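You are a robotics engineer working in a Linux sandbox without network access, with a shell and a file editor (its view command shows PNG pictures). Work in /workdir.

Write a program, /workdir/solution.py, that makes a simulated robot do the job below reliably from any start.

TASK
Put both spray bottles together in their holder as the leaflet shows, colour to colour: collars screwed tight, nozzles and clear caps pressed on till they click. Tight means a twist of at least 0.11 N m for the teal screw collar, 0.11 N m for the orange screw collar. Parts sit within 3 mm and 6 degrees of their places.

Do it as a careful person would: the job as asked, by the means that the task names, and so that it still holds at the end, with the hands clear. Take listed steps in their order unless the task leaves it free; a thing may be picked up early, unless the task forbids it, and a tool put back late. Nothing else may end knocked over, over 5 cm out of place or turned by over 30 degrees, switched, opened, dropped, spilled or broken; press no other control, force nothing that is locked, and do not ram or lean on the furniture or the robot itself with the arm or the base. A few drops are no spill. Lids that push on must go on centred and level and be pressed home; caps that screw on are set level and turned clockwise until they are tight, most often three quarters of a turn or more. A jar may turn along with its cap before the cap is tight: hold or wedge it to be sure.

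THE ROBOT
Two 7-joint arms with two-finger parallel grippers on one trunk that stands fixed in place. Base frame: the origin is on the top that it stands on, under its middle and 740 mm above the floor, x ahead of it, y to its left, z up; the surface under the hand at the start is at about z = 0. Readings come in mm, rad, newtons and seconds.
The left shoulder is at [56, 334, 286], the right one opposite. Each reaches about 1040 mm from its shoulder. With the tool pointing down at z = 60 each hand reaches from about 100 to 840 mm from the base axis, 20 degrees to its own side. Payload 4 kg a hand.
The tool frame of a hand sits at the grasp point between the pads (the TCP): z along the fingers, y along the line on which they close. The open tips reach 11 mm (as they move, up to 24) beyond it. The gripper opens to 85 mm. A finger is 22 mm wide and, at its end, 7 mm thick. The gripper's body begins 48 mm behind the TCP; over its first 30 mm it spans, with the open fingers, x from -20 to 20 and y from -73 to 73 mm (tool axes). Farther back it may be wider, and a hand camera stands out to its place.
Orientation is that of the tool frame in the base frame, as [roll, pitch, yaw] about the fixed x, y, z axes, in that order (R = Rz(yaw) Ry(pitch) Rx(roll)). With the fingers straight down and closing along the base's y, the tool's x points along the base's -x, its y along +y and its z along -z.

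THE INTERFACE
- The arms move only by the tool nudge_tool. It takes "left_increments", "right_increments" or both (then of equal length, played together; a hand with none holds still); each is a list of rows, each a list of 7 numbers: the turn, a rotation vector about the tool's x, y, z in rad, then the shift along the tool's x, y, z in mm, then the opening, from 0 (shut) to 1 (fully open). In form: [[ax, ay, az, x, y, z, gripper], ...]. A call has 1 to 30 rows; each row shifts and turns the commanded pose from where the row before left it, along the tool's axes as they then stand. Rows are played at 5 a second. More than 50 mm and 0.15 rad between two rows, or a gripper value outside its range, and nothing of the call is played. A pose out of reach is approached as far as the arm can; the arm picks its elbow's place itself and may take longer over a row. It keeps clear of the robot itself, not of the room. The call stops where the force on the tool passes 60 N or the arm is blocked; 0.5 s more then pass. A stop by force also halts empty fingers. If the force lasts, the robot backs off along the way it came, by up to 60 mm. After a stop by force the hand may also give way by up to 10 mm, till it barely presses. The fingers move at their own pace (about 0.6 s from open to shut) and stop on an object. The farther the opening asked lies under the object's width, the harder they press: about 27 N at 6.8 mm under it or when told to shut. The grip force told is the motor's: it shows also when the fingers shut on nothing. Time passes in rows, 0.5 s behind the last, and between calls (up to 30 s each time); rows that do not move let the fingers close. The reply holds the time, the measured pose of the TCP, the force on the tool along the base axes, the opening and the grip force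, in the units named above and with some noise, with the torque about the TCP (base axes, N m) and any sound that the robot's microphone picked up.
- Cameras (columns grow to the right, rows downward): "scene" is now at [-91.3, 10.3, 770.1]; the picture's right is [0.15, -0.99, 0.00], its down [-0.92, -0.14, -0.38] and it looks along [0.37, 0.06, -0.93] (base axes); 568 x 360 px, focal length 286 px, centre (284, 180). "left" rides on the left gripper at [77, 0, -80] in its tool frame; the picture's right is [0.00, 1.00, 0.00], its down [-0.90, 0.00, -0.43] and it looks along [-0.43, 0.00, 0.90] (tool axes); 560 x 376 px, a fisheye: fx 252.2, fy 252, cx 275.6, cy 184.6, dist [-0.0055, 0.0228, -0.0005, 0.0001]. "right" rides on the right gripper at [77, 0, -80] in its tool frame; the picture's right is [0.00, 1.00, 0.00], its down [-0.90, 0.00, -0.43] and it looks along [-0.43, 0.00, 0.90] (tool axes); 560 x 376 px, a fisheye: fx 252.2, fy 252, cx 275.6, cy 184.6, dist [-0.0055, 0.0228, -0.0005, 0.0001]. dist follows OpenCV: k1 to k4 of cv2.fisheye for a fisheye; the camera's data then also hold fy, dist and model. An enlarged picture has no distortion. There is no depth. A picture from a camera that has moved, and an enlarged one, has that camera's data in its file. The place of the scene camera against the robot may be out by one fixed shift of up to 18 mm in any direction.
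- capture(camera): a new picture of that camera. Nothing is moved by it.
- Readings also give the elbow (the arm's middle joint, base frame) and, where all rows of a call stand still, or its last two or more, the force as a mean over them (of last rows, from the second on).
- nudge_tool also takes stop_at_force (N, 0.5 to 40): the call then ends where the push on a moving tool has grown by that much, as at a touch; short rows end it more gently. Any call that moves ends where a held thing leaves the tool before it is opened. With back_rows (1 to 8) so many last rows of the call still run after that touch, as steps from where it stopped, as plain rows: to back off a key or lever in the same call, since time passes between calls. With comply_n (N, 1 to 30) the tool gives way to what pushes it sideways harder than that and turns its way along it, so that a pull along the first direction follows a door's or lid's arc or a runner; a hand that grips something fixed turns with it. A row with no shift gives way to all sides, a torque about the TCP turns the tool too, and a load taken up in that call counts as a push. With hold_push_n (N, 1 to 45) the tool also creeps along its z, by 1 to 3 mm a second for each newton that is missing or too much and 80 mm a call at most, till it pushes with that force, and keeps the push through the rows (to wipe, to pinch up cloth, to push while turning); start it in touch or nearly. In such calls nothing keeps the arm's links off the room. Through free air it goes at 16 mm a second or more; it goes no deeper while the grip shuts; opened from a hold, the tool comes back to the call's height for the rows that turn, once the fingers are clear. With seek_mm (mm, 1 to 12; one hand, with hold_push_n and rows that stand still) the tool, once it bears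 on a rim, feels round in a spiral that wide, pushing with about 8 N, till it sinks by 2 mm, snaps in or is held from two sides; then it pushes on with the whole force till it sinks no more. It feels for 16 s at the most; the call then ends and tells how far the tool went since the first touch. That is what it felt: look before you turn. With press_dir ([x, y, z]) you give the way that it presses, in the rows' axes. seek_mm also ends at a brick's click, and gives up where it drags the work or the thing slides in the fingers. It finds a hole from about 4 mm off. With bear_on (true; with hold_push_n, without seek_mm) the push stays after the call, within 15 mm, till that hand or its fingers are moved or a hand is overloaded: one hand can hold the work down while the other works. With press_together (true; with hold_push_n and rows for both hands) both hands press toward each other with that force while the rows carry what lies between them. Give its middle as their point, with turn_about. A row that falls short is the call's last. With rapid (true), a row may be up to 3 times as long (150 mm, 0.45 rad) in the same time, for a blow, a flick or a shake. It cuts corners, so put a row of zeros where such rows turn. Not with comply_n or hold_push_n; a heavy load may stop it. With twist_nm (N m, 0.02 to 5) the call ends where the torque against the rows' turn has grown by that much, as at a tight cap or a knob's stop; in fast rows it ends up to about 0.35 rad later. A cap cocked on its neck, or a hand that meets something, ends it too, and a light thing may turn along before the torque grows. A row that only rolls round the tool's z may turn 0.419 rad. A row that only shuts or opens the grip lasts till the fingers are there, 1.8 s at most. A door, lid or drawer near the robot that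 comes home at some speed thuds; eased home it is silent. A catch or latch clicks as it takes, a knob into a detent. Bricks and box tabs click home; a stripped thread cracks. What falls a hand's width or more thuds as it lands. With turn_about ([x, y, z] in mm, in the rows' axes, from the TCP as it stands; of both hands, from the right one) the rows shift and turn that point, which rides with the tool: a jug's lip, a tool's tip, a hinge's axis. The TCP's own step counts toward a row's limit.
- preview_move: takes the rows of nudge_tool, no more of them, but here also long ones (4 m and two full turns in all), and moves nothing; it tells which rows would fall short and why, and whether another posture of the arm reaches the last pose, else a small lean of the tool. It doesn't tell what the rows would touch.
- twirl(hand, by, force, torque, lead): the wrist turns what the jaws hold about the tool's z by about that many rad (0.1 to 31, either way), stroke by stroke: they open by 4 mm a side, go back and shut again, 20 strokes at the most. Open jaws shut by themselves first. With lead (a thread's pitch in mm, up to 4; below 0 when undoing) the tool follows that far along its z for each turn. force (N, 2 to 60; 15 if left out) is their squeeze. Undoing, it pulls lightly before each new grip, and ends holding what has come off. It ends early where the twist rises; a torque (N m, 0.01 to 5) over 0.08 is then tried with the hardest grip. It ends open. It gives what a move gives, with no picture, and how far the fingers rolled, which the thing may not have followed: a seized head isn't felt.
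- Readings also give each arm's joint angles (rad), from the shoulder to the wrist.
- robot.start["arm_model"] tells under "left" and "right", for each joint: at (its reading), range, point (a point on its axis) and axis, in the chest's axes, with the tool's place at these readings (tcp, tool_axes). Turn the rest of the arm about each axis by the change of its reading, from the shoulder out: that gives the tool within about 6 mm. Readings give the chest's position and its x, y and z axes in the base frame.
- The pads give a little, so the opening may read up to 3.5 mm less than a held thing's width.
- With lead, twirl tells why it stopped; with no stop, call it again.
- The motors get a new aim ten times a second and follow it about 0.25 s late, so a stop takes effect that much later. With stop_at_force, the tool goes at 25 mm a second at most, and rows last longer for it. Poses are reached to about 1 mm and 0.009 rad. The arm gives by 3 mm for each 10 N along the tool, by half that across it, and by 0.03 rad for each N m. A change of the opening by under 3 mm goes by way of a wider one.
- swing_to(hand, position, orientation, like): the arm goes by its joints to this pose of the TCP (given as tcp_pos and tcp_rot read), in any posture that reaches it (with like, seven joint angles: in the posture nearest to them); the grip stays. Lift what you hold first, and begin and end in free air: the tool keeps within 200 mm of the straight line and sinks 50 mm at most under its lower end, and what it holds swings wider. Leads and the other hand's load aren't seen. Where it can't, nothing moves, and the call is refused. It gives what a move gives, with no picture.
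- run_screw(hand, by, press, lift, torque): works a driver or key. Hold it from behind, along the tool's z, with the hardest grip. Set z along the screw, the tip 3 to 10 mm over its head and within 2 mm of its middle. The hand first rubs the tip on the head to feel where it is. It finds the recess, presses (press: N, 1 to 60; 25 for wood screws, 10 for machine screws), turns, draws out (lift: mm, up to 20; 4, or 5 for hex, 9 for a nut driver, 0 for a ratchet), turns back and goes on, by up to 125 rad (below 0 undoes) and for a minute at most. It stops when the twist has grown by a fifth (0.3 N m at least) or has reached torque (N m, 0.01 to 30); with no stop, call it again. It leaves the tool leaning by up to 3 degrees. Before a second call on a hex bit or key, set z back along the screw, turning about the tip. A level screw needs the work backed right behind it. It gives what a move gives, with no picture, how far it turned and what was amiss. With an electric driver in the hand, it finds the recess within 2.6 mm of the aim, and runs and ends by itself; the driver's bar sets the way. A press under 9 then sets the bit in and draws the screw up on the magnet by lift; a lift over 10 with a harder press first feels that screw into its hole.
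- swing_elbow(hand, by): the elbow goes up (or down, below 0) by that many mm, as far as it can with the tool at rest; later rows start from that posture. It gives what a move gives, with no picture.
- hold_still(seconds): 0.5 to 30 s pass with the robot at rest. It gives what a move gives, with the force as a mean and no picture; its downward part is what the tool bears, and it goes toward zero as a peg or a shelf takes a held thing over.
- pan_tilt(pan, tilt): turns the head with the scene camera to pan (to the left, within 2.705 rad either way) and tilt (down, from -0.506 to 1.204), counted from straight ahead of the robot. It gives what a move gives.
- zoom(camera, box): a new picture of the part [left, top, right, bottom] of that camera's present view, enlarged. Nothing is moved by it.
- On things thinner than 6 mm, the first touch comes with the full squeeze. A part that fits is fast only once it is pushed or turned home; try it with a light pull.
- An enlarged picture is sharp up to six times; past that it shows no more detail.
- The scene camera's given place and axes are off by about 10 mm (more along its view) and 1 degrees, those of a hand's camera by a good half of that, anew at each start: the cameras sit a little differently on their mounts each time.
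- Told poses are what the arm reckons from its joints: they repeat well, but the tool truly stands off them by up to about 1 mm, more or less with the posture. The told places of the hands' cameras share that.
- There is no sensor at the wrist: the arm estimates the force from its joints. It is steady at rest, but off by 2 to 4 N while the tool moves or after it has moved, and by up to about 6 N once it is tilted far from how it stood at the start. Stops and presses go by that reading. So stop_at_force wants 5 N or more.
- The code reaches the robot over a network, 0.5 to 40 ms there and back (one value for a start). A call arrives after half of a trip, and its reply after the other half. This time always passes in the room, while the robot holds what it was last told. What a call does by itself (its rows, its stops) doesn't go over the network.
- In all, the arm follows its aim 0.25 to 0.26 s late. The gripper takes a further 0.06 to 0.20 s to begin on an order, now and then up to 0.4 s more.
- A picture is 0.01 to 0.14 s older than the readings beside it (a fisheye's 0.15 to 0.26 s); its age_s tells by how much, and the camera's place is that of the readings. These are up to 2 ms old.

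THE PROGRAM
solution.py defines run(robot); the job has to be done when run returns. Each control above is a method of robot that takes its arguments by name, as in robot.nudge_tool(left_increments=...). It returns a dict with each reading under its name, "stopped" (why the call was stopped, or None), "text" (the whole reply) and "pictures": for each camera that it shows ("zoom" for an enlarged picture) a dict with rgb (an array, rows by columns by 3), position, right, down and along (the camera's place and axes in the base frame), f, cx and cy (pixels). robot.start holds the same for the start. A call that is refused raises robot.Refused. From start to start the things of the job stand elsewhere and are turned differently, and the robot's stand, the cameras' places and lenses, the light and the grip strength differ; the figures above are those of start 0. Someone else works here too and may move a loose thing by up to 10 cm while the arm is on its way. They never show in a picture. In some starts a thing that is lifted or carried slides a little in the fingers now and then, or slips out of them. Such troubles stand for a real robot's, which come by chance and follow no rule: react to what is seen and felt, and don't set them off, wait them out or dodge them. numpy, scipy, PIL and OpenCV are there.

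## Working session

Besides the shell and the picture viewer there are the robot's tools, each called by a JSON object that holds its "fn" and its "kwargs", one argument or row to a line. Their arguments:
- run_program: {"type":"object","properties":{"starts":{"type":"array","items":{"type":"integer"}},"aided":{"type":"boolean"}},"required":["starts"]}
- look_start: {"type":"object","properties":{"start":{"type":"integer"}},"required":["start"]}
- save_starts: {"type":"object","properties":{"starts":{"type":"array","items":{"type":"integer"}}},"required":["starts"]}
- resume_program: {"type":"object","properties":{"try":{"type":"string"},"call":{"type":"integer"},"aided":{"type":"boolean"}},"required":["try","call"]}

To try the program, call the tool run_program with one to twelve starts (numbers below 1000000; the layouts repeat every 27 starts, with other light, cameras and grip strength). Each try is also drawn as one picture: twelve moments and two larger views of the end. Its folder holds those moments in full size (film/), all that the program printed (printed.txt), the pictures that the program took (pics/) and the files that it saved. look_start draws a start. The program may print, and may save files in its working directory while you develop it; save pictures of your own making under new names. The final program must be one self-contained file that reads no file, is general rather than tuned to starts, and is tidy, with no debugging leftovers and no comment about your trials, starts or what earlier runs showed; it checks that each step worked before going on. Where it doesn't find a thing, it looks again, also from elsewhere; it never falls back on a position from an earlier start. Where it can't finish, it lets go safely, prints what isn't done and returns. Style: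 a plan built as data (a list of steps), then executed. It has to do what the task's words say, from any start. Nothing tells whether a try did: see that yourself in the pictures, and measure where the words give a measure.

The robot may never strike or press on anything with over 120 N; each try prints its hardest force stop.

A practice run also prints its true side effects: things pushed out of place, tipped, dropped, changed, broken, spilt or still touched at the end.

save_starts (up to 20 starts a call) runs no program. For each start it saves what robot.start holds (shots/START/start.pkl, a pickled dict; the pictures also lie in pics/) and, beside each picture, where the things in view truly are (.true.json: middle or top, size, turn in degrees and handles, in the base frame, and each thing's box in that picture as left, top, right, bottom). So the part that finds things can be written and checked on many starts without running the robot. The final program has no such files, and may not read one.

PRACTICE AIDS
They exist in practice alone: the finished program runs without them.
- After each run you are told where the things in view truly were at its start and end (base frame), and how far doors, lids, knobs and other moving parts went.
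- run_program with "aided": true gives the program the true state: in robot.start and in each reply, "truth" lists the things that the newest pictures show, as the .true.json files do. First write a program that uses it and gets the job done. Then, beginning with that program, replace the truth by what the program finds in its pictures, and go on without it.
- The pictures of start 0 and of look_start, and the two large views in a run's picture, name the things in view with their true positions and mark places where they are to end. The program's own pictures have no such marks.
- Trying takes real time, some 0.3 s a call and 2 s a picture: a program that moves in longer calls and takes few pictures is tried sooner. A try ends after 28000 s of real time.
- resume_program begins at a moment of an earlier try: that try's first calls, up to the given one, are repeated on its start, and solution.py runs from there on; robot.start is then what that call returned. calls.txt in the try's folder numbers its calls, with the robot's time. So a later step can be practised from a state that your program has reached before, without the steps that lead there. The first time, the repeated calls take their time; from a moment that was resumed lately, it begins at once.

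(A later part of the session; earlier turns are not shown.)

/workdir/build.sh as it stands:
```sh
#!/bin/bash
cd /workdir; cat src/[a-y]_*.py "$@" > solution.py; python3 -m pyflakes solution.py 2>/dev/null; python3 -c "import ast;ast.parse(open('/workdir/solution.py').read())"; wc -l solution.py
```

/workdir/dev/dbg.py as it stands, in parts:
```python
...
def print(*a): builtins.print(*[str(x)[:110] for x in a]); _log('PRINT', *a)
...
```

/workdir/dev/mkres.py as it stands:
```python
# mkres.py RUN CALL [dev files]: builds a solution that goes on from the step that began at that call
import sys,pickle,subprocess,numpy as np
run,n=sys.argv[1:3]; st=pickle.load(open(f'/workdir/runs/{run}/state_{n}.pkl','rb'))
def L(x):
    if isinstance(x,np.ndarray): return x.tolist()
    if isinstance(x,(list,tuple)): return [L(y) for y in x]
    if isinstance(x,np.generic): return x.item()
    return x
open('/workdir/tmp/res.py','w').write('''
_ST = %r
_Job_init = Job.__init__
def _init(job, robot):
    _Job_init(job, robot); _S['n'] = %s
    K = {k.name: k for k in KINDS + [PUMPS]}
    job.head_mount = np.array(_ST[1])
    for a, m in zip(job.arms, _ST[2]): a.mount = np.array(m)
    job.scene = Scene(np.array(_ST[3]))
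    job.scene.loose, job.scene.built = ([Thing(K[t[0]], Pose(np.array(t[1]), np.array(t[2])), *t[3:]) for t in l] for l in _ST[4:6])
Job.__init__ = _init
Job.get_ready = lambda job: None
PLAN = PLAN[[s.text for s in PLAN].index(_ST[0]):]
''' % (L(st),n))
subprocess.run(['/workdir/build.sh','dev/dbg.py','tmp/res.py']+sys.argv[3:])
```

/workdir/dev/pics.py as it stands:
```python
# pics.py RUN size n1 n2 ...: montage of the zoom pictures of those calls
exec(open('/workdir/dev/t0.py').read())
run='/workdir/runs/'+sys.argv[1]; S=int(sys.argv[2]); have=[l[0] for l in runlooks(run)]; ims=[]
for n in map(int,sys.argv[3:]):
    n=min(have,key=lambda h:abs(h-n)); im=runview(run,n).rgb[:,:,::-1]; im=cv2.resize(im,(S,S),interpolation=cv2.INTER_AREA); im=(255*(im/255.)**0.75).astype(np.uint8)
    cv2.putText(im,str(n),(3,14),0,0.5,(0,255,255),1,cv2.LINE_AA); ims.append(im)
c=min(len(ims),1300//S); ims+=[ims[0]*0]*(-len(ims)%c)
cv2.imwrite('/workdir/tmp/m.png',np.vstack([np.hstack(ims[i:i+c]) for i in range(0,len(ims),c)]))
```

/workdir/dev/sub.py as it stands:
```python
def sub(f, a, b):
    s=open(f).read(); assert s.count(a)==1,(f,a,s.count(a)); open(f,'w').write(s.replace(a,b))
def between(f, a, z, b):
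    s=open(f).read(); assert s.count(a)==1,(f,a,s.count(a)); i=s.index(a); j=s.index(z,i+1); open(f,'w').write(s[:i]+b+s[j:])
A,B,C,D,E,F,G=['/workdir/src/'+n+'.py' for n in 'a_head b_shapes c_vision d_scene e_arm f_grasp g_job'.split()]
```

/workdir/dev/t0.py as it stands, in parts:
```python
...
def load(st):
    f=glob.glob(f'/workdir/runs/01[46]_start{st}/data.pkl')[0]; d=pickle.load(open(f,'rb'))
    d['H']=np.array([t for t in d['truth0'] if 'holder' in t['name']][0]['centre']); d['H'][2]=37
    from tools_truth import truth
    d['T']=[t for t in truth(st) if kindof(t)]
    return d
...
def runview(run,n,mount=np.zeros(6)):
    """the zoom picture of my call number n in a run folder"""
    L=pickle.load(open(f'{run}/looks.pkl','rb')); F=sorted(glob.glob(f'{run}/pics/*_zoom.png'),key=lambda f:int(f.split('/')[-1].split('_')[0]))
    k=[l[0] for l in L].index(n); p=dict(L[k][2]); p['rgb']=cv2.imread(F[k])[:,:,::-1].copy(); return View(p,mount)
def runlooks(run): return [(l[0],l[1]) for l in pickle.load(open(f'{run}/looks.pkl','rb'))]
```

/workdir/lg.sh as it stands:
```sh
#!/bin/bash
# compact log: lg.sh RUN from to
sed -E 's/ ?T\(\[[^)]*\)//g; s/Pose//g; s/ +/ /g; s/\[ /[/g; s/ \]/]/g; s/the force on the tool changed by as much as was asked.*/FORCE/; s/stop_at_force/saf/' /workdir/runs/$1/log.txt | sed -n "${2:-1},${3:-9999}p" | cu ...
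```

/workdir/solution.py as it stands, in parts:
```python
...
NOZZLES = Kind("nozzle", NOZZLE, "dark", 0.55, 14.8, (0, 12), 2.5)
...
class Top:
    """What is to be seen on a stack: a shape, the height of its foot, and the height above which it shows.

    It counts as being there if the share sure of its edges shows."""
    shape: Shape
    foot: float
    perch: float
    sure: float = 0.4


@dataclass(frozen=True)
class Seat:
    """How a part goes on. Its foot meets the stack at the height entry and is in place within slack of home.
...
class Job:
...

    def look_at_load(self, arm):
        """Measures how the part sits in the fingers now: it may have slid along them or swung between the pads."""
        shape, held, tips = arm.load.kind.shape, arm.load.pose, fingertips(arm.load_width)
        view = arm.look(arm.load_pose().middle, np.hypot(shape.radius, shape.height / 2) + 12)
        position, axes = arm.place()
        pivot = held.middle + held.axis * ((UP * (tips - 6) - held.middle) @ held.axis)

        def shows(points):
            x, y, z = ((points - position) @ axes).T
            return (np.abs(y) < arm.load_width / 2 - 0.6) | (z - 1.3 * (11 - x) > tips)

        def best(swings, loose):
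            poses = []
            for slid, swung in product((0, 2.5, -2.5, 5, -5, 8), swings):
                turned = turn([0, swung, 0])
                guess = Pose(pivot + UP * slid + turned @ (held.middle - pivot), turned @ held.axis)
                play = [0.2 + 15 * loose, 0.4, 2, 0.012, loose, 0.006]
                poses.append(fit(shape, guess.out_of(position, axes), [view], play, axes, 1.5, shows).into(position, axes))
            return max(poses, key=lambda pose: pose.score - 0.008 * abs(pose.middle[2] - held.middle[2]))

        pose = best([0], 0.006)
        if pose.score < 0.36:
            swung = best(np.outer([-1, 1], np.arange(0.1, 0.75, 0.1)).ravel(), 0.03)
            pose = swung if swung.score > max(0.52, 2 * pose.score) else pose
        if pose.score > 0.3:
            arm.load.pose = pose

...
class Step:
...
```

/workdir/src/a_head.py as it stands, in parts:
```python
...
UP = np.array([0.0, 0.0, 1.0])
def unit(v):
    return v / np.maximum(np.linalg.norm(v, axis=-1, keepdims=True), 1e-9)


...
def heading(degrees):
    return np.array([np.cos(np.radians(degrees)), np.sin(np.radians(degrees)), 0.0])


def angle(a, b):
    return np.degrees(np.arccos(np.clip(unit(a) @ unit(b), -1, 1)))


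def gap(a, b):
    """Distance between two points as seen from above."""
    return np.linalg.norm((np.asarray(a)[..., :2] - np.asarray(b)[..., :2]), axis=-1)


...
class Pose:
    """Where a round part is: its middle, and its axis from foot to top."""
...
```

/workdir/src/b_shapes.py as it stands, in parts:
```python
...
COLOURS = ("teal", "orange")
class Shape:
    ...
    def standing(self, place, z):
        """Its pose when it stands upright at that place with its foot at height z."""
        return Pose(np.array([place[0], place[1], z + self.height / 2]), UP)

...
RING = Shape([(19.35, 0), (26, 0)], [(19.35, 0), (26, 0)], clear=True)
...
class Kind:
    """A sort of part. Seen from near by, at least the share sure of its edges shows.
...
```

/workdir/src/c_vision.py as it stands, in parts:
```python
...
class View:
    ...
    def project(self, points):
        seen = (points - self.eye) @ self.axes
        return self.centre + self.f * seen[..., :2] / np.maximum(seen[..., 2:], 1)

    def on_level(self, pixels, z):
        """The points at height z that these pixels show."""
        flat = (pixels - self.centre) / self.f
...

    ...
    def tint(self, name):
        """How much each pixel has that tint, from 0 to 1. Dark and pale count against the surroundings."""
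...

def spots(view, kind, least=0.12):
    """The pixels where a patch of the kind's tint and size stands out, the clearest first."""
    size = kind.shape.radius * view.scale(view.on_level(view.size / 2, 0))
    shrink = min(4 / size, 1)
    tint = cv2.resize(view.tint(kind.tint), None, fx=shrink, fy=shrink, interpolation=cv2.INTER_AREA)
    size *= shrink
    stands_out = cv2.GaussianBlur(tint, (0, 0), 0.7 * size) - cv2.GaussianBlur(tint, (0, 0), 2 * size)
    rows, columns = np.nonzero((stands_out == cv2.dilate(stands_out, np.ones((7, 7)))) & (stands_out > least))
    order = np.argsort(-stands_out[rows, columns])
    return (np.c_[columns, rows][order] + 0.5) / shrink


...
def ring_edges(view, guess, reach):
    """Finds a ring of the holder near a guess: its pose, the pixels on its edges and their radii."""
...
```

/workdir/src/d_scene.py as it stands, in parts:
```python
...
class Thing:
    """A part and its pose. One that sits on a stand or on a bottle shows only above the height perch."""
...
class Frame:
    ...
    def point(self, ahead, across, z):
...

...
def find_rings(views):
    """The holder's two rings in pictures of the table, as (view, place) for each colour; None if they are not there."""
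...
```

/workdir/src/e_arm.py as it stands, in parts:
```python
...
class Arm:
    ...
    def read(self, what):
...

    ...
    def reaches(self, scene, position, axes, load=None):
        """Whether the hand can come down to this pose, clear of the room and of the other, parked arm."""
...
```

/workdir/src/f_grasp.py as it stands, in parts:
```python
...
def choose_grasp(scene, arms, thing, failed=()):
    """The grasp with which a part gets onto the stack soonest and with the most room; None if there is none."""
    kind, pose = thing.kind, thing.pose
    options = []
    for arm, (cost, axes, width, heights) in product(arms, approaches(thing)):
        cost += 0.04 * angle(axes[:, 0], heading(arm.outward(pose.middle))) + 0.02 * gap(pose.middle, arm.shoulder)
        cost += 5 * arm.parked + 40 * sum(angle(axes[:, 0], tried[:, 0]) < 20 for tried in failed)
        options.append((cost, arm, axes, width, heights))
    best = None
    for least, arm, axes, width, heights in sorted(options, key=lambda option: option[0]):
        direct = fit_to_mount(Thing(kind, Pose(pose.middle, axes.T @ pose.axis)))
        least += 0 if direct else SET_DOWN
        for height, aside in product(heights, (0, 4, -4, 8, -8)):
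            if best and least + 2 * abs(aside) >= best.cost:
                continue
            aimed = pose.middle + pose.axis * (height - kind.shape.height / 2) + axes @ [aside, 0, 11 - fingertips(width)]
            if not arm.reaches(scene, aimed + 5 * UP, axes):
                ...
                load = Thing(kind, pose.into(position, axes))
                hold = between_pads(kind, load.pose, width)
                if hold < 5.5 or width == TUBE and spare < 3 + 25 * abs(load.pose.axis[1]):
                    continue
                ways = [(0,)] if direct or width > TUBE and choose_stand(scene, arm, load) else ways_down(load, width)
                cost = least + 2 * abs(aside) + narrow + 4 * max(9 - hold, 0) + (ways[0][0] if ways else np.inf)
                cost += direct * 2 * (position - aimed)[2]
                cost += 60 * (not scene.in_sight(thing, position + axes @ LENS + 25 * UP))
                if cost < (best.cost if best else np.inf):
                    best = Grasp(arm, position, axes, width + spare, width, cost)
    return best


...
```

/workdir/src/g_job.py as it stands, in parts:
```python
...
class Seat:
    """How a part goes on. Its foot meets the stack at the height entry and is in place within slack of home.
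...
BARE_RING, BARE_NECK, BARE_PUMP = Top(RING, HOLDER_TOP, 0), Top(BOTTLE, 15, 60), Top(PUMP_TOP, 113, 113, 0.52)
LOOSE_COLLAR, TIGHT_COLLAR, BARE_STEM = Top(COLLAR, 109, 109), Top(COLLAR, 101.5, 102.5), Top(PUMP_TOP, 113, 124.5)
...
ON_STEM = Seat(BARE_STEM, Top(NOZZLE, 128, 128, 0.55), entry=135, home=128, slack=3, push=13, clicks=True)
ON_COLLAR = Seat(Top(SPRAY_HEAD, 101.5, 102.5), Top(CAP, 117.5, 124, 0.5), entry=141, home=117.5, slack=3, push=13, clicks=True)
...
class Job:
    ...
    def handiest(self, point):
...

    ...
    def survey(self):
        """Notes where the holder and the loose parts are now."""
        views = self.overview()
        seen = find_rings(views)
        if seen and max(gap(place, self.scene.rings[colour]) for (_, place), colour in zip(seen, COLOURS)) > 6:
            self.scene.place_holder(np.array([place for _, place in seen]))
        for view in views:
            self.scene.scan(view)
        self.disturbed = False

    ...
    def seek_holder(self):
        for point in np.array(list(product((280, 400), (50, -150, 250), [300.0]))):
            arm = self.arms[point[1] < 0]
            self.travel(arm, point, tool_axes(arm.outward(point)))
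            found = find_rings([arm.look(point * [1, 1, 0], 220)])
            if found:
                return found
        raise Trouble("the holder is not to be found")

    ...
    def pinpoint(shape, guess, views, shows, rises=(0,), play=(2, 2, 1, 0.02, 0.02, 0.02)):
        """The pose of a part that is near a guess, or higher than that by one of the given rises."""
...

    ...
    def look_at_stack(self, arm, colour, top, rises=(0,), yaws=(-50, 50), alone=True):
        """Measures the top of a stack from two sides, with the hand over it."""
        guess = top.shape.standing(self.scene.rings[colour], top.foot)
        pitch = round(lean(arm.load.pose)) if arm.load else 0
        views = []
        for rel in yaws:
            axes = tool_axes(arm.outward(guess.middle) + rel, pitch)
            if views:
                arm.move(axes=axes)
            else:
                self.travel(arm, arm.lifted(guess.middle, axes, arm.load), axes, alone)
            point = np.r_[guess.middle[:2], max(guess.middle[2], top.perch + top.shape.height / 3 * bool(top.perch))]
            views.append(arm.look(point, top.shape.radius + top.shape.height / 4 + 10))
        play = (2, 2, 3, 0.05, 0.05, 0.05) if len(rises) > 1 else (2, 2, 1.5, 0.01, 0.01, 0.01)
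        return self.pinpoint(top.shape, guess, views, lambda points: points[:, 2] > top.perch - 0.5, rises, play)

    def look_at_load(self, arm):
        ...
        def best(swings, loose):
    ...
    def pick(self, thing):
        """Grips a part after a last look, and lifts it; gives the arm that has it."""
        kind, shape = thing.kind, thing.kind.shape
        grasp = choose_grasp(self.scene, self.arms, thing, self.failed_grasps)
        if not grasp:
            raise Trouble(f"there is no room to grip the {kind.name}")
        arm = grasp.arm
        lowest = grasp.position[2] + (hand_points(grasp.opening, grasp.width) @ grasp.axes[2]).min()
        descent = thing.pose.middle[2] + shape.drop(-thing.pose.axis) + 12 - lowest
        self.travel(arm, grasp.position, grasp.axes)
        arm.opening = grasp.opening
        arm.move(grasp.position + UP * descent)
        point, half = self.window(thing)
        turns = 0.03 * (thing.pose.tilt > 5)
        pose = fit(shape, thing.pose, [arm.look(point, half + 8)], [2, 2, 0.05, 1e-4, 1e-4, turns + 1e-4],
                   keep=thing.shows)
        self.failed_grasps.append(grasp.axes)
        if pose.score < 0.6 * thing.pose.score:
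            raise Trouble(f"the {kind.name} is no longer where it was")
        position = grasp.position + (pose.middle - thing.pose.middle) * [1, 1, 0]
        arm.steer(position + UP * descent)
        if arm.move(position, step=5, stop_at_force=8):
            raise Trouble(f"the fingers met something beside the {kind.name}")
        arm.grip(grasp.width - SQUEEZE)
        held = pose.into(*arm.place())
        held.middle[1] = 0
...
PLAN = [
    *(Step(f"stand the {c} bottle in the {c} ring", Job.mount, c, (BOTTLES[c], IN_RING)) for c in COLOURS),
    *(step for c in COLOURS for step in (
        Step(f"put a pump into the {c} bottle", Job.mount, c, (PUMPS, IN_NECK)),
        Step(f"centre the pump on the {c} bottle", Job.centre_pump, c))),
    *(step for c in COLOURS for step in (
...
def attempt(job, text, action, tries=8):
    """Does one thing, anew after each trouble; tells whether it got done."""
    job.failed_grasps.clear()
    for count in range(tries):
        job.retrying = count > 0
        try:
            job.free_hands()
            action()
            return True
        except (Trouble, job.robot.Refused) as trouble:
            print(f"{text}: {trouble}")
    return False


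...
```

View /workdir/tmp/m.png

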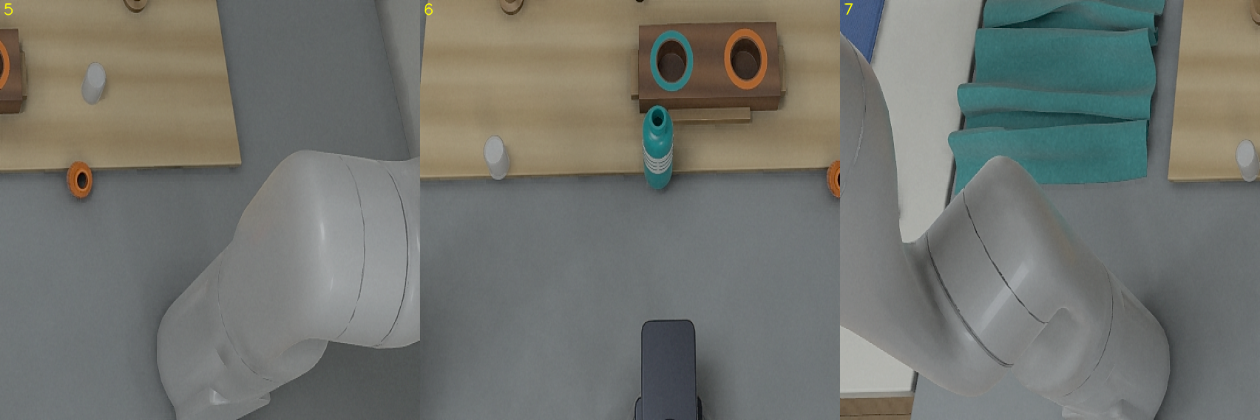

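```bash
cd /workdir && cat > tmp/t.py <<'E'
exec(open('/workdir/dev/t0.py').read())
run='/workdir/runs/041_start47'
for n,_ in runlooks(run):
    v=runview(run,n)
    for c in COLOURS:
        for px in spots(v,Kind('ring',RING,c),0.05)[:8]:
            g=v.on_level(px,37); r=ring_edges(v,g,26)[0]
            if gap(g,[290,-55])<90: print(n,c,g,r.middle,round(r.score,2))
v=runview(run,6)
cv2.imwrite('tmp/m.png',np.hstack([(v.tint(c)*255).astype(np.uint8) for c in COLOURS])); print(v.rgb.shape)
for p in ([290,-10+22.5,37],[290,-100+22.5,37],[290,-55,37]):
    u=v.project(np.array(p)).astype(int); print(v.rgb[u[1]-6:u[1]+7:3,u[0]-9:u[0]+10:3].reshape(-1,3)[14:21].tolist())
E
python3 tmp/t.py
```

```text
5 orange [ 286.79 -125.33   37.  ] [ 268.91 -136.21   37.  ] 0.18
6 teal [223.01  -1.73  37.  ] [229.75  -2.95  37.  ] 0.43
6 orange [ 287.41 -107.37   37.  ] [ 286.53 -107.83   37.  ] 0.73
8 orange [ 284.07 -112.98   37.  ] [ 286.64 -108.08   37.  ] 0.3
9 teal [221.39  -3.04  37.  ] [230.37  -3.12  37.  ] 0.29
9 orange [ 285.29 -109.3    37.  ] [ 286.51 -107.84   37.  ] 0.69
(360, 568, 3)
[[81, 67, 49], [67, 49, 37], [69, 51, 38], [66, 48, 36], [68, 49, 37], [68, 49, 38], [51, 88, 85]]
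[[60, 44, 34], [59, 44, 33], [60, 43, 33], [61, 43, 33], [62, 44, 33], [88, 47, 22], [146, 73, 28]]
[[62, 47, 37], [60, 43, 33], [65, 46, 35], [60, 44, 33], [62, 45, 34], [62, 45, 34], [59, 44, 32]]
```

View /workdir/tmp/m.png

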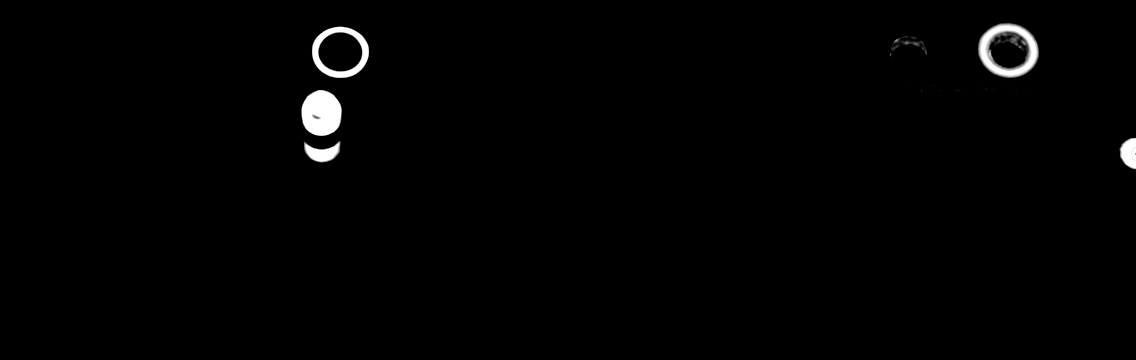

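```bash
cd /workdir && cat > tmp/ed.py <<'E'
exec(open('dev/sub.py').read())
sub(C, '''def spots(view, kind, least=0.12):
    """The pixels where a patch of the kind's tint and size stands out, the clearest first."""''',
'''def spots(view, kind, least=0.12, hollow=False):
    """The pixels where a patch of the kind's tint and size stands out, or a hollow one, the clearest first."""''')
sub(C, "cv2.GaussianBlur(tint, (0, 0), 2 * size)", "cv2.GaussianBlur(tint, (0, 0), (0.25 if hollow else 2) * size)")
sub(D, '''        for view in views:
            for pixel in spots(view, Kind("ring", RING, colour), 0.05)[:8]:''', '''        for view, hollow in product(views, (True, False)):
            for pixel in spots(view, Kind("ring", RING, colour), 0.05, hollow)[:6]:''')
sub(G, "arm = self.arms[point[1] < 0]", "arm = self.handiest(point)[0]")
sub(Fg:=F, '''                if cost < (best.cost if best else np.inf):
''', '''                if cost < (best.cost if best else np.inf) and arm.reaches(scene, position, axes):
''')
sub(F, "        cost += 5 * arm.parked + 40 * sum(angle(axes[:, 0], tried[:, 0]) < 20 for tried in failed)\n",
 "        cost += 5 * arm.parked\n        cost += sum(10 + 30 * (angle(axes[:, 0], tried.axes[:, 0]) < 20) for tried in failed if tried.arm is arm)\n")
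sub(G, "        self.failed_grasps.append(grasp.axes)\n", "")
sub(G, '''        arm = grasp.arm
        lowest''', '''        self.failed_grasps.append(grasp)
        arm = grasp.arm
        lowest''')
sub(G, "        except (Trouble, job.robot.Refused) as trouble:", "        except (Trouble, job.robot.Refused, ValueError, LookupError, cv2.error) as trouble:")
E
python3 tmp/ed.py; cat > tmp/t.py <<'E'
exec(open('/workdir/dev/t0.py').read())
for run in sorted(glob.glob('/workdir/runs/041_*')+glob.glob('/workdir/runs/035_*')):
    L=[n for n,c in runlooks(run) if c=='scene'][:6]
    t=time.time(); r=find_rings([runview(run,n) for n in L]); print(run[-11:],r and [p[:2].round() for _,p in r],'%.1fs'%(time.time()-t))
E
python3 tmp/t.py; grep -h "PRINT" runs/041_start{51,59,60,68}/log.txt; for s in 51 59 60 68; do ./lg.sh 041_start$s | grep -B5 "no longer" | cut -c1-170 | grep -E "inspect|lastlook|NEWPOS"; done
```

```text
035_start33 [array([221.,  87.]), array([221.,  -1.])] 3.7s
035_start34 [array([305.,  33.]), array([305., -59.])] 3.0s
035_start35 [array([283.,  43.]), array([285., -47.])] 3.2s
035_start36 [array([286.,  90.]), array([286.,  -2.])] 3.3s
035_start39 [array([283.,  24.]), array([283., -65.])] 3.3s
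035_start42 [array([236.,  34.]), array([238., -57.])] 3.6s
035_start43 [array([270., 191.]), array([272., 104.])] 2.6s
035_start55 [array([289., -11.]), array([ 288., -101.])] 2.9s
035_start56 [array([273., 136.]), array([273.,  48.])] 2.7s
035_start58 [array([265., -14.]), array([ 266., -106.])] 2.8s
035_start64 [array([238., 161.]), array([240.,  70.])] 3.0s
035_start71 [array([296., 203.]), array([296., 114.])] 2.9s
041_start45 [array([274., 101.]), array([272.,  11.])] 3.2s
041_start46 [array([260.,  31.]), array([260., -56.])] 2.7s
041_start47 [array([285., -20.]), array([ 287., -108.])] 2.8s
041_start48 [array([230., 153.]), array([231.,  64.])] 2.9s
041_start49 [array([296.,  47.]), array([295., -43.])] 3.4s
041_start51 [array([225.,  52.]), array([226., -38.])] 3.5s
041_start52 [array([242.,  87.]), array([243.,  -1.])] 3.5s
041_start53 [array([284.,  93.]), array([282.,   4.])] 3.0s
041_start55 [array([289., -12.]), array([ 288., -102.])] 2.8s
041_start59 [array([301.,  16.]), array([301., -74.])] 3.0s
041_start60 [array([231.,  94.]), array([231.,   5.])] 3.1s
041_start68 [array([243., 145.]), array([243.,  55.])] 3.5s
 308.0 #195 PRINT put a pump into the orange bottle: the pump has left the fingers
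1055.4 #669 PRINT press a cap onto the orange bottle: the cap is no longer where it was
1140.3 #723 PRINT Both spray bottles are put together.
 515.9 #345 PRINT set the orange collar on the orange bottle: the orange collar is no longer where it was
 946.5 #638 PRINT Both spray bottles are put together.
 895.6 #593 PRINT press a cap onto the orange bottle: the cap is no longer where it was
1001.3 #671 PRINT Both spray bottles are put together.
 375.3 #261 PRINT set the teal collar on the teal bottle: the teal collar is no longer where it was
1023.1 #697 PRINT Both spray bottles are put together.
1050.5 #665 inspect cap ([356.39 271.42 24.3] t0.8 h165 s0.46) m0.27 -> cap ([356.53 271.77 24.] t0.0 h178 s0.53) m1.00
1054.5 #667 NEWPOS clear dust cap [293. 291. 24.] 1 -139.0
1055.4 #668 NEWPOS clear dust cap [271. 298. 24.] 0 -141.0
1055.4 #669 lastlook ([356.59 271.97 24.] t0.0 h177 s0.06) shift [0.06 0.19 -0.]
 511.0 #341 inspect orange collar ([370.97 -6.75 20.06] t1.2 h154 s0.65) m0.44 -> orange collar ([371.18 -6.88 20.] t0.0 h-35 s0.77) m1.00
 514.9 #343 NEWPOS orange screw collar [368. -42. 21.] 2 179.0
 515.9 #344 NEWPOS orange screw collar [362. -84. 20.] 0 177.0
 515.9 #345 lastlook ([371.3 -6.91 20.] t0.0 h-36 s0.02) shift [0.12 -0.03 -0.]
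 890.3 #589 inspect cap ([188.76 200.44 24.09] t0.6 h167 s0.49) m0.40 -> cap ([188.5 199.36 24.] t0.0 h135 s0.52) m1.00
 894.7 #591 NEWPOS clear dust cap [209. 234. 25.] 5 -123.0
 895.6 #592 NEWPOS clear dust cap [229. 270. 24.] 0 -118.0
 895.6 #593 lastlook ([188.18 199.63 24.] t0.0 h136 s0.10) shift [-0.32 0.27 0.]
 365.9 #257 inspect teal collar ([146.23 66.41 15.57] t21.7 h175 s0.70) m0.52 -> teal collar ([146.57 66.88 15.51] t22.2 h179 s0.69) m1.00
 374.3 #259 NEWPOS teal screw collar [84. 83. 11.] 0 -88.0
 375.3 #260 NEWPOS teal screw collar [78. 84. 11.] 0 -89.0
 375.3 #261 lastlook ([145.64 67.24 15.51] t22.2 h179 s0.13) shift [-0.93 0.36 0.]
```

```bash
cd /workdir && cat > tmp/x.py <<'E'

_fr = find_rings
def find_rings(views):
    return None if len(views) > 1 else _fr(views)
_po = Job.press_on
def _press_on(job, arm, colour, seat):
    r = _po(job, arm, colour, seat if colour == 'teal' or not seat.clicks else Seat(seat.onto, seat.result, seat.entry, seat.home, seat.slack + 4, 3, True)); return False
Job.press_on = _press_on
_k = [s.text for s in PLAN].index('screw the teal collar tight')
PLAN.insert(_k, PLAN[_k])
E
./build.sh dev/dbg.py tmp/x.py
```

```text
1689 solution.py
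```

{"fn": "run_program", "kwargs": {
  "starts": [47,45],
  "aided": true
}}

```text
start 47: the program ran to its end; ended at 1108 s after 770 calls; force stops 0; side effects: none; picture: runs/042_start47/film.png
truly, at the start (base frame, mm): teal spray bottle middle [212.0, 8.0, 58.0], turned -131.0 degrees; pump with dip tube middle [365.0, -305.0, 68.0], turned -90.0 degrees; orange spray bottle middle [414.0, 158.0, 58.0], turned 135.0 degrees; pump with dip tube middle [365.0, 195.0, 68.0], turned -90.0 degrees; teal screw collar middle [412.0, 19.0, 20.0], turned -140.0 degrees; black spray nozzle middle [412.0, -443.0, 7.0], turned 79.0 degrees; clear dust cap middle [277.0, -234.0, 24.0], turned 156.0 degrees; orange screw collar middle [198.0, -209.0, 16.0], turned 157.0 degrees; black spray nozzle middle [365.0, 29.0, 16.0], turned -179.0 degrees; clear dust cap middle [219.0, 200.0, 24.0], turned -165.0 degrees; spray bottle leaflet middle [644.0, -31.0, 133.0], turned -89.0 degrees; spray project board middle [365.0, -55.0, 51.0], turned -90.0 degrees; bottle holder middle [290.0, -55.0, 23.0], turned -90.0 degrees; orange sock middle [579.0, 412.0, 4.0], its own corners (two of the hem, then the upper outer ends) [[438.0, 449.0, 5.0], [571.0, 347.0, 5.0], [731.0, 419.0, 6.0], [704.0, 470.0, 7.0]], the middle of its top edge [550.0, 417.0, 1.0], 100% lying open; teal tea towel middle [307.0, 457.0, 9.0], its own corners [[204.0, 579.0, 1.0], [216.0, 335.0, 1.0], [396.0, 332.0, 2.0], [406.0, 577.0, 1.0]], 53% lying open
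truly, at the end (base frame, mm): teal spray bottle middle [291.0, -9.0, 64.0], turned -91.0 degrees; pump with dip tube middle [291.0, -100.0, 80.0], turned 2.0 degrees; orange spray bottle middle [291.0, -101.0, 64.0], turned 150.0 degrees; pump with dip tube middle [291.0, -9.0, 80.0], turned -70.0 degrees; teal screw collar middle [291.0, -9.0, 112.0], turned 46.0 degrees; clear dust cap middle [291.0, -9.0, 133.0], turned -136.0 degrees; orange screw collar middle [291.0, -101.0, 112.0], turned 17.0 degrees; black spray nozzle middle [291.0, -9.0, 135.0], turned -99.0 degrees; clear dust cap middle [291.0, -101.0, 133.0], turned -134.0 degrees; teal tea towel middle [307.0, 457.0, 9.0], its own corners [[204.0, 579.0, 1.0], [216.0, 335.0, 1.0], [396.0, 332.0, 2.0], [406.0, 577.0, 1.0]], 53% lying open
Both spray bottles are put together.

start 45: the program ran to its end; ended at 2752 s after 1693 calls; force stops 0; side effects: none; picture: runs/042_start45/film.png
truly, at the start (base frame, mm): teal spray bottle middle [263.0, -170.0, 58.0], turned -46.0 degrees; pump with dip tube middle [365.0, -205.0, 68.0], turned -90.0 degrees; orange spray bottle middle [364.0, 386.0, 58.0], turned -99.0 degrees; pump with dip tube middle [365.0, 295.0, 68.0], turned -90.0 degrees; teal screw collar middle [443.0, 16.0, 20.0], turned 36.0 degrees; black spray nozzle middle [159.0, 98.0, 7.0], turned -176.0 degrees; clear dust cap middle [342.0, -127.0, 24.0], turned -18.0 degrees; orange screw collar middle [442.0, 115.0, 20.0], turned -131.0 degrees; black spray nozzle middle [425.0, 247.0, 16.0], turned -147.0 degrees; clear dust cap middle [239.0, 387.0, 24.0], turned -29.0 degrees; bottle holder middle [290.0, 45.0, 23.0], turned -90.0 degrees; spray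 project board middle [365.0, 45.0, 51.0], turned -90.0 degrees; orange sock middle [579.0, 512.0, 4.0], its own corners (two of the hem, then the upper outer ends) [[438.0, 549.0, 5.0], [571.0, 447.0, 5.0], [731.0, 519.0, 6.0], [704.0, 570.0, 7.0]], the middle of its top edge [550.0, 517.0, 1.0], 100% lying open; spray bottle leaflet middle [652.0, -45.0, 133.0], turned -85.0 degrees; teal tea towel middle [306.0, 557.0, 9.0], its own corners [[204.0, 679.0, 1.0], [216.0, 435.0, 1.0], [396.0, 432.0, 2.0], [406.0, 677.0, 1.0]], 53% lying open; orange sock middle [579.0, 600.0, 4.0], its own corners (two of the hem, then the upper outer ends) [[437.0, 637.0, 5.0], [571.0, 535.0, 5.0], [731.0, 607.0, 6.0], [704.0, 658.0, 7.0]], the middle of its top edge [550.0, 605.0, 1.0], 100% lying open
truly, at the end (base frame, mm): teal spray bottle middle [291.0, 90.0, 64.0], turned -2.0 degrees; pump with dip tube middle [290.0, 0.0, 80.0], turned -3.0 degrees; orange spray bottle middle [291.0, 0.0, 64.0], turned -121.0 degrees; pump with dip tube middle [292.0, 89.0, 80.0], turned -108.0 degrees; teal screw collar middle [291.0, 90.0, 112.0], turned -149.0 degrees; black spray nozzle middle [293.0, 1.0, 141.0], turned -113.0 degrees; clear dust cap middle [342.0, -127.0, 24.0], turned -18.0 degrees; orange screw collar middle [291.0, 0.0, 112.0], turned 141.0 degrees; black spray nozzle middle [292.0, 89.0, 135.0], turned -112.0 degrees; clear dust cap middle [291.0, 90.0, 133.0], turned 11.0 degrees; teal tea towel middle [306.0, 557.0, 9.0], its own corners [[204.0, 679.0, 1.0], [216.0, 435.0, 1.0], [396.0, 432.0, 2.0], [406.0, 677.0, 1.0]], 53% lying open
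press a nozzle onto the orange bottle: the nozzle does not sit right on the orange stack
press a nozzle onto the orange bottle: no nozzle is to be found
press a nozzle onto the orange bottle: no nozzle is to be found
press a nozzle onto the orange bottle: no nozzle is to be found
press a nozzle onto the orange bottle: no nozzle is to be found
press a nozzle onto the orange bottle: no nozzle is to be found
press a nozzle onto the orange bottle: no nozzle is to be found
press a nozzle onto the orange bottle: no nozzle is to be found
Not done: press a nozzle onto the orange bottle; press a cap onto the orange bottle
```

```bash
cd /workdir && ./lg.sh 042_start45 | sed -n '/STEP press a nozzle onto the orange/,+24p' | cut -c1-200; grep -A12 "STEP press a nozzle onto the orange" runs/042_start45/log.txt | grep -o "T(\[ *29[0-9][^)]*14[01]\.[^)]*)" | head -3;  ./lg.sh 042_start47 | sed -n '/STEP press a nozzle onto the orange/,+20p' | cut -c1-200 | tail -11
```

```text
 883.7 #617 === STEP press a nozzle onto the orange bottle real 1616
 884.8 #618 left [290. 89.9 203.6] F [1.7, 0.2, -0.1] w 16.8 g 0.1 
 902.2 #629 inspect nozzle ([410.13 258.38 15.33] t1.5 h-169 s0.75) m0.64 -> None
 919.3 #640 inspect nozzle ([143.07 109.25 6.45] t1.5 h-62 s0.74) m0.62 -> nozzle ([159.62 97.75 6.5] t0.0 h92 s0.80) m1.00
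 919.3 #640 choose_grasp Grasp(left [161.62 94.28 26.5] x[0.5 -0.87 0.] z[0. -0. -1.] o32 c13)
 925.4 #644 lastlook ([159.68 98.08 6.5] t0.0 h111 s0.83) shift [0.06 0.33 -0.]
 928.5 #647 left [161.6 94.8 26.6] F [1.5, 0.9, 2.3] w 32.0 g 0.2 {'saf': 8} 
 929.7 #648 left [161.6 94.8 26.7] F [1.2, 0.6, 2.0] w 14.8 g 17.3 
 939.2 #655 look_at_stack left orange Top124.0 ([291.56 0.4 123.76] t0.1 h-43 s0.77)
 939.2 #656 look_at_load ([-3.72 0. 20.22] t179.8 h180 s0.83) -> ([-3.68 -0.05 21.14] t179.7 h162 s0.84) world ([285.95 0.82 185.56] t0.3 h-153 s0.84)
 946.5 #659 left [295.4 -0.1 161.] F [0.2, 0.5, 3.4] w 14.8 g 17.3 {'hold_push_n': 3} 
 946.5 #659 press_on False
 947.4 #660 left [295.3 -0. 160.6] F [0.1, 0.6, 0.7] w 26.4 g 0.1 
 954.8 #668 look_at_stack left orange Top134.5 ([294.8 1.79 138.] t2.4 h23 s0.51)
 962.6 #674 look_at_stack left orange Top134.5 ([295.02 1.54 138.07] t4.2 h4 s0.49)
 962.6 #674 PRINT press a nozzle onto the orange bottle: the nozzle does not sit right on the orange stack
 970.4 #680 look_at_stack left orange Top134.5 ([294.75 2.15 137.85] t2.7 h19 s0.54)
 978.2 #686 look_at_stack left orange Top134.5 ([294.68 1.39 138.11] t3.1 h-11 s0.51)
 984.5 #687 NEWPOS blue t-shirt [266. 960. 2.] None None
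 995.1 #693 inspect nozzle ([270.4 583.21 7.34] t89.1 h-144 s0.48) m0.28 -> None
 999.2 #702 survey [cap ([239.9 387.09 24.22] t1.9 h27 s0.52) m0.25 nozzle ([169.47 325.19 7.45] t89.7 h103 s0.46) m0.24 nozzle ([328.26 445.09 9.12] t21.6 h44 s0.50) m0.26 cap ([342.58 -127
1026.0 #709 inspect nozzle ([328.26 445.09 9.12] t21.6 h44 s0.50) m0.26 -> None
1056.6 #725 inspect nozzle ([314.76 -127.52 16.16] t89.8 h134 s0.43) m0.22 -> None
1072.0 #733 inspect nozzle ([411.8 294.87 10.] t0.0 h0 s0.00) m0.00 -> None
1079.5 #737 inspect nozzle ([410.01 -205.13 10.] t0.0 h0 s0.00) m0.00 -> None
 850.4 #590 press_on False
 851.8 #591 right [290.6 -99. 159.8] F [1.3, 2.4, -0.5] w 26.7 g 0.1 
 860.5 #599 look_at_stack right orange Top134.5 ([291.17 -100.52 139.83] t0.5 h-133 s0.79)
 861.9 #600 right [290.7 -100.8 174.8] F [1.1, 1.6, -0.7] w 0.0 g 17.1 
 865.1 #602 right [294. -98.5 163.7] F [-0.7, 1.1, 26.6] w 0.0 g 11.0 {'hold_push_n': 25} ['heard: snap']
 866.0 #603 push_on None
 875.5 #609 look_at_stack right orange Top134.5 ([291.73 -100.02 134.11] t0.5 h160 s0.83)
 875.5 #609 === STEP press a cap onto the teal bottle real 1579
 876.6 #610 right [291.1 -100.6 203.8] F [2.5, 1.2, 0.0] w 16.7 g 0.0 
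 887.6 #617 inspect cap ([277.72 -235.32 24.6] t1.8 h82 s0.51) m0.41 -> cap ([278.25 -234.22 24.] t0.0 h-147 s0.50) m1.00
 887.6 #617 choose_grasp Grasp(right [280.2 -233.09 43.8] x[0.85 0.49 -0.17] z[-0.15 -0.09 -0.98] o42 c62)
```

```bash
cd /workdir && python3 dev/pics.py 042_start45 320 665 668 671 674; grep "#668 look_at_stack" runs/042_start45/log.txt | grep -o "T([^)]*)" | tr '\n' ' '; grep "#629 inspect" runs/042_start45/log.txt | cut -c1-300
```

```text
T([291.0, 90.0, 64.0] t0) T([291.0, 0.0, 64.0] t0) T([290.0, 0.0, 80.0] t0) T([291.0, 89.0, 80.0] t0) T([291.0, 90.0, 112.0] t0) T([291.0, 0.0, 112.0] t0) T([293.0, 1.0, 141.0] t28) T([291.0, 89.0, 135.0] t0) T([342.0, -127.0, 24.0] t0) T([239.0, 387.0, 24.0] t0)  902.2 #629 inspect nozzle Pose([410.13 258.38  15.33] t1.5 h-169 s0.75) m0.64 -> None T([159.0, 98.0, 7.0] t0) T([291.0, 89.0, 135.0] t1)
```

View /workdir/tmp/m.png

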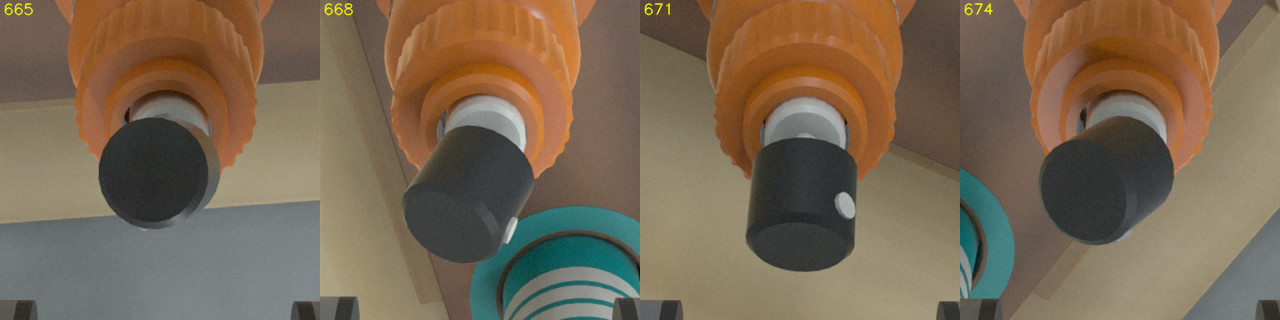

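```bash
cd /workdir && cat > tmp/ed.py <<'E'
exec(open('dev/sub.py').read())
sub(G, '''        play = (2, 2, 3, 0.05, 0.05, 0.05) if len(rises) > 1 else (2, 2, 1.5, 0.01, 0.01, 0.01)
        return self.pinpoint(top.shape, guess, views, lambda points: points[:, 2] > top.perch - 0.5, rises, play)
''', '''        shows = Thing(None, guess, perch=top.perch).shows
        if len(rises) == 1:
            return self.pinpoint(top.shape, guess, views, shows, rises, (2, 2, 1.5, 0.01, 0.01, 0.01))
        pose = self.pinpoint(top.shape, guess, views, shows, rises, (2, 2, 3, 0.05, 0.05, 0.05))
        if pose.score > top.sure:
            return pose
        cocked = [Pose(guess.middle, unit(UP + 0.45 * heading(way))) for way in range(0, 360, 45)]
        cocked = [self.pinpoint(top.shape, guess, views, shows, (6,), (2, 2, 3, 0.15, 0.15, 0.15)) for guess in cocked]
        return max([pose] + [pose for pose in cocked if pose.score > top.sure + 0.08], key=lambda pose: pose.score)
''')
E
python3 tmp/ed.py; cat > tmp/t.py <<'E'
exec(open('/workdir/dev/t0.py').read())
import re
def test(run,n,top,arm,ring):
    L=[k for k,c in runlooks(run) if k<=n][-2:]
    st=pickle.load(open(sorted(glob.glob(run+'/state_*'))[0],'rb'))
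    views=[runview(run,k,st[2][arm]) for k in L]
    guess=top.shape.standing(st[3][ring],top.foot); shows=Thing(None,guess,perch=top.perch).shows
    cocked=[Pose(guess.middle, unit(UP + 0.45 * heading(way))) for way in range(0, 360, 45)]
    p=max([Job.pinpoint(top.shape, g, views, shows, (6,), (2, 2, 3, 0.15, 0.15, 0.15)) for g in cocked],key=lambda p:p.score)
    return '%s t%.0f s%.2f'%(p.middle,p.tilt,p.score)
TOPS={'nozzle':ON_STEM.result,'cap':ON_COLLAR.result,'pump':BARE_PUMP,'collar':LOOSE_COLLAR,'stand':BARE_NECK}
for run in sorted(glob.glob('/workdir/runs/04[012]_*')+glob.glob('/workdir/runs/035_*')):
    retry=False;cnt=0
    for l in open(run+'/log.txt'):
        if 'STEP' in l: step=l; retry=False
        if 'PRINT' in l: retry=True
        if 'inspect' in l: retry=False
        if retry and 'look_at_stack' in l and 'screw' not in step and cnt<4 and (run[-11:-8]!='035' or 'nozzle' not in step):
            w=[k for k in TOPS if k in step][0]; n=int(re.search(r'#(\d+)',l).group(1)); cnt+=1
            try: print(run[-11:],n,w,re.search(r's(0\.\d+)',l).group(1),test(run,n,TOPS[w],int('right' in l),int('orange' in l)))
            except Exception as e: print(run,e)
E
python3 tmp/t.py
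```

```text
035_start33 110 stand 0.09 [247.58   1.08  69.43] t23 s0.18
035_start33 116 stand 0.09 [235.9   -5.17  69.49] t25 s0.19
035_start36 220 pump 0.34 [286.24   6.58 130.31] t20 s0.28
035_start36 226 pump 0.30 [294.17  -6.48 130.28] t23 s0.25
035_start36 455 collar 0.24 [291.77   7.31 125.84] t27 s0.21
035_start36 461 collar 0.19 [292.33  -7.15 126.09] t24 s0.19
035_start42 146 pump 0.35 [248.1   40.05 129.55] t24 s0.31
035_start42 152 pump 0.31 [233.2   37.58 129.97] t23 s0.29
035_start56 269 collar 0.21 [297.56 137.37 126.11] t29 s0.24
035_start56 275 collar 0.25 [286.76 133.73 125.02] t24 s0.22
040_start64 516 nozzle 0.25 [240.3   52.64 140.11] t23 s0.20
040_start64 522 nozzle 0.36 [233.95  44.82 140.62] t24 s0.38
041_start45 495 nozzle 0.36 [296.51  -0.95 139.59] t25 s0.34
041_start45 501 nozzle 0.37 [283.11  -2.13 139.61] t24 s0.33
041_start45 515 nozzle 0.37 [295.88  -1.17 140.23] t30 s0.33
041_start45 521 nozzle 0.36 [282.86  -2.34 140.08] t24 s0.33
041_start46 74 stand 0.12 [288.81  45.84  70.1 ] t23 s0.25
041_start46 80 stand 0.14 [294.93  37.55  70.  ] t24 s0.19
041_start51 201 pump 0.31 [239.29 -42.07 130.12] t24 s0.30
041_start51 207 pump 0.31 [245.55 -54.05 128.91] t28 s0.28
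041_start51 676 cap 0.20 [237.79 -55.89 138.17] t24 s0.21
041_start51 682 cap 0.25 [234.62 -53.08 138.06] t23 s0.25
041_start59 353 collar 0.24 [294.19 -90.79 126.04] t25 s0.25
041_start59 359 collar 0.24 [ 294.95 -101.99  125.68] t24 s0.23
041_start60 600 cap 0.26 [245.73  -5.81 139.01] t24 s0.28
041_start60 606 cap 0.28 [232.95  -4.14 138.15] t24 s0.29
041_start68 269 collar 0.24 [239.28 140.97 124.75] t25 s0.22
041_start68 275 collar 0.22 [235.17 132.88 125.45] t27 s0.24
042_start45 680 nozzle 0.54 [293.75   1.27 140.25] t28 s0.74
042_start45 686 nozzle 0.51 [293.77   0.9  139.91] t28 s0.84
042_start45 827 nozzle 0.48 [292.76   0.94 139.93] t28 s0.81
042_start45 833 nozzle 0.36 [292.9    0.74 139.67] t28 s0.81
```

```bash
cd /workdir && cat > tmp/ed.py <<'E'
exec(open('dev/sub.py').read())
between(G, "        shows = Thing(None, guess, perch=top.perch).shows", "    def look_at_load", '''        if len(rises) == 1:
            return self.pinpoint(top.shape, guess, views, top.shows, rises, (2, 2, 1.5, 0.01, 0.01, 0.01))
        level = self.pinpoint(top.shape, guess, views, top.shows, rises, (2, 2, 3, 0.05, 0.05, 0.05))
        cocked = [self.pinpoint(top.shape, Pose(guess.middle, unit(UP + 0.45 * heading(way))), views, top.shows, (6,),
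                                (2, 2, 3, 0.15, 0.15, 0.15)) for way in range(0, 360, 45) if level.score < top.sure + 0.15]
        return max([level] + cocked, key=lambda pose: pose.score + 0.1 * (pose is level))

''')
sub(G, '''    sure: float = 0.4
''', '''    sure: float = 0.4

    def shows(self, points):
        return points[:, 2] > self.perch - 0.5
''')
E
python3 tmp/ed.py; cat > tmp/x.py <<'E'

_m = Job.mount
def _mount(job, *a):
    if a[1] is NOZZLES: job.retrying = True
    _m(job, *a)
PLAN = [Step(s.text, _mount, s.colour, s.arguments) for s in PLAN]
E
python3 dev/mkres.py 042_start45 617 tmp/x.py; sed -i 's/_S\[.n.\] = 617/_S["n"] = 661/' solution.py; sed -n 659,662p runs/042_start45/calls.txt
```

```text
1705 solution.py
659 946.5 s nudge_tool
660 947.4 s nudge_tool
661 948.5 s nudge_tool
662 949.2 s nudge_tool
```

{"fn": "resume_program", "kwargs": {
  "try": "042_start45",
  "call": 661,
  "aided": true
}}

```text
start 45: the program ran to its end; ended at 2274 s after 818 calls; force stops 0; side effects: none; picture: runs/043_start45/film.png
truly, at the start (base frame, mm): teal spray bottle middle [263.0, -170.0, 58.0], turned -46.0 degrees; pump with dip tube middle [365.0, -205.0, 68.0], turned -90.0 degrees; orange spray bottle middle [364.0, 386.0, 58.0], turned -99.0 degrees; pump with dip tube middle [365.0, 295.0, 68.0], turned -90.0 degrees; teal screw collar middle [443.0, 16.0, 20.0], turned 36.0 degrees; black spray nozzle middle [159.0, 98.0, 7.0], turned -176.0 degrees; clear dust cap middle [342.0, -127.0, 24.0], turned -18.0 degrees; orange screw collar middle [442.0, 115.0, 20.0], turned -131.0 degrees; black spray nozzle middle [425.0, 247.0, 16.0], turned -147.0 degrees; clear dust cap middle [239.0, 387.0, 24.0], turned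 -29.0 degrees; bottle holder middle [290.0, 45.0, 23.0], turned -90.0 degrees; spray project board middle [365.0, 45.0, 51.0], turned -90.0 degrees; orange sock middle [579.0, 512.0, 4.0], its own corners (two of the hem, then the upper outer ends) [[438.0, 549.0, 5.0], [571.0, 447.0, 5.0], [731.0, 519.0, 6.0], [704.0, 570.0, 7.0]], the middle of its top edge [550.0, 517.0, 1.0], 100% lying open; spray bottle leaflet middle [652.0, -45.0, 133.0], turned -85.0 degrees; teal tea towel middle [306.0, 557.0, 9.0], its own corners [[204.0, 679.0, 1.0], [216.0, 435.0, 1.0], [396.0, 432.0, 2.0], [406.0, 677.0, 1.0]], 53% lying open; orange sock middle [579.0, 600.0, 4.0], its own corners (two of the hem, then the upper outer ends) [[437.0, 637.0, 5.0], [571.0, 535.0, 5.0], [731.0, 607.0, 6.0], [704.0, 658.0, 7.0]], the middle of its top edge [550.0, 605.0, 1.0], 100% lying open
truly, at the end (base frame, mm): teal spray bottle middle [291.0, 90.0, 64.0], turned -2.0 degrees; pump with dip tube middle [206.0, -113.0, 25.0], turned -112.0 degrees; orange spray bottle middle [195.0, -101.0, 23.0], turned -142.0 degrees; pump with dip tube middle [291.0, 89.0, 80.0], turned -108.0 degrees; teal screw collar middle [291.0, 90.0, 112.0], turned -149.0 degrees; black spray nozzle middle [440.0, 134.0, 16.0], turned 72.0 degrees; clear dust cap middle [342.0, -127.0, 24.0], turned -18.0 degrees; orange screw collar middle [228.0, -135.0, 29.0], turned 51.0 degrees; black spray nozzle middle [291.0, 89.0, 135.0], turned -112.0 degrees; clear dust cap middle [359.0, 115.0, 24.0], turned -97.0 degrees; teal tea towel middle [306.0, 557.0, 9.0], its own corners [[204.0, 679.0, 1.0], [216.0, 435.0, 1.0], [396.0, 432.0, 2.0], [406.0, 677.0, 1.0]], 53% lying open
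press a nozzle onto the orange bottle: the orange stack is not as it should be
press a nozzle onto the orange bottle: the orange stack is not as it should be
press a nozzle onto the orange bottle: the orange stack is not as it should be
press a nozzle onto the orange bottle: the orange stack is not as it should be
press a nozzle onto the orange bottle: the orange stack is not as it should be
press a nozzle onto the orange bottle: the orange stack is not as it should be
press a nozzle onto the orange bottle: the orange stack is not as it should be
press a nozzle onto the orange bottle: the orange stack is not as it should be
press a cap onto the teal bottle: the teal stack is not as it should be
press a cap onto the teal bottle: the teal stack is not as it should be
press a cap onto the teal bottle: the teal stack is not as it should be
press a cap onto the teal bottle: the teal stack is not as it should be
press a cap onto the teal bottle: the teal stack is not as it should be
press a cap onto the teal bottle: the teal stack is not as it should be
press a cap onto the teal bottle: the teal stack is not as it should be
press a cap onto the teal bottle: the teal stack is not as it should be
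Not done: press a nozzle onto the orange bottle; press a cap onto the teal bottle; press a cap onto the orange
```

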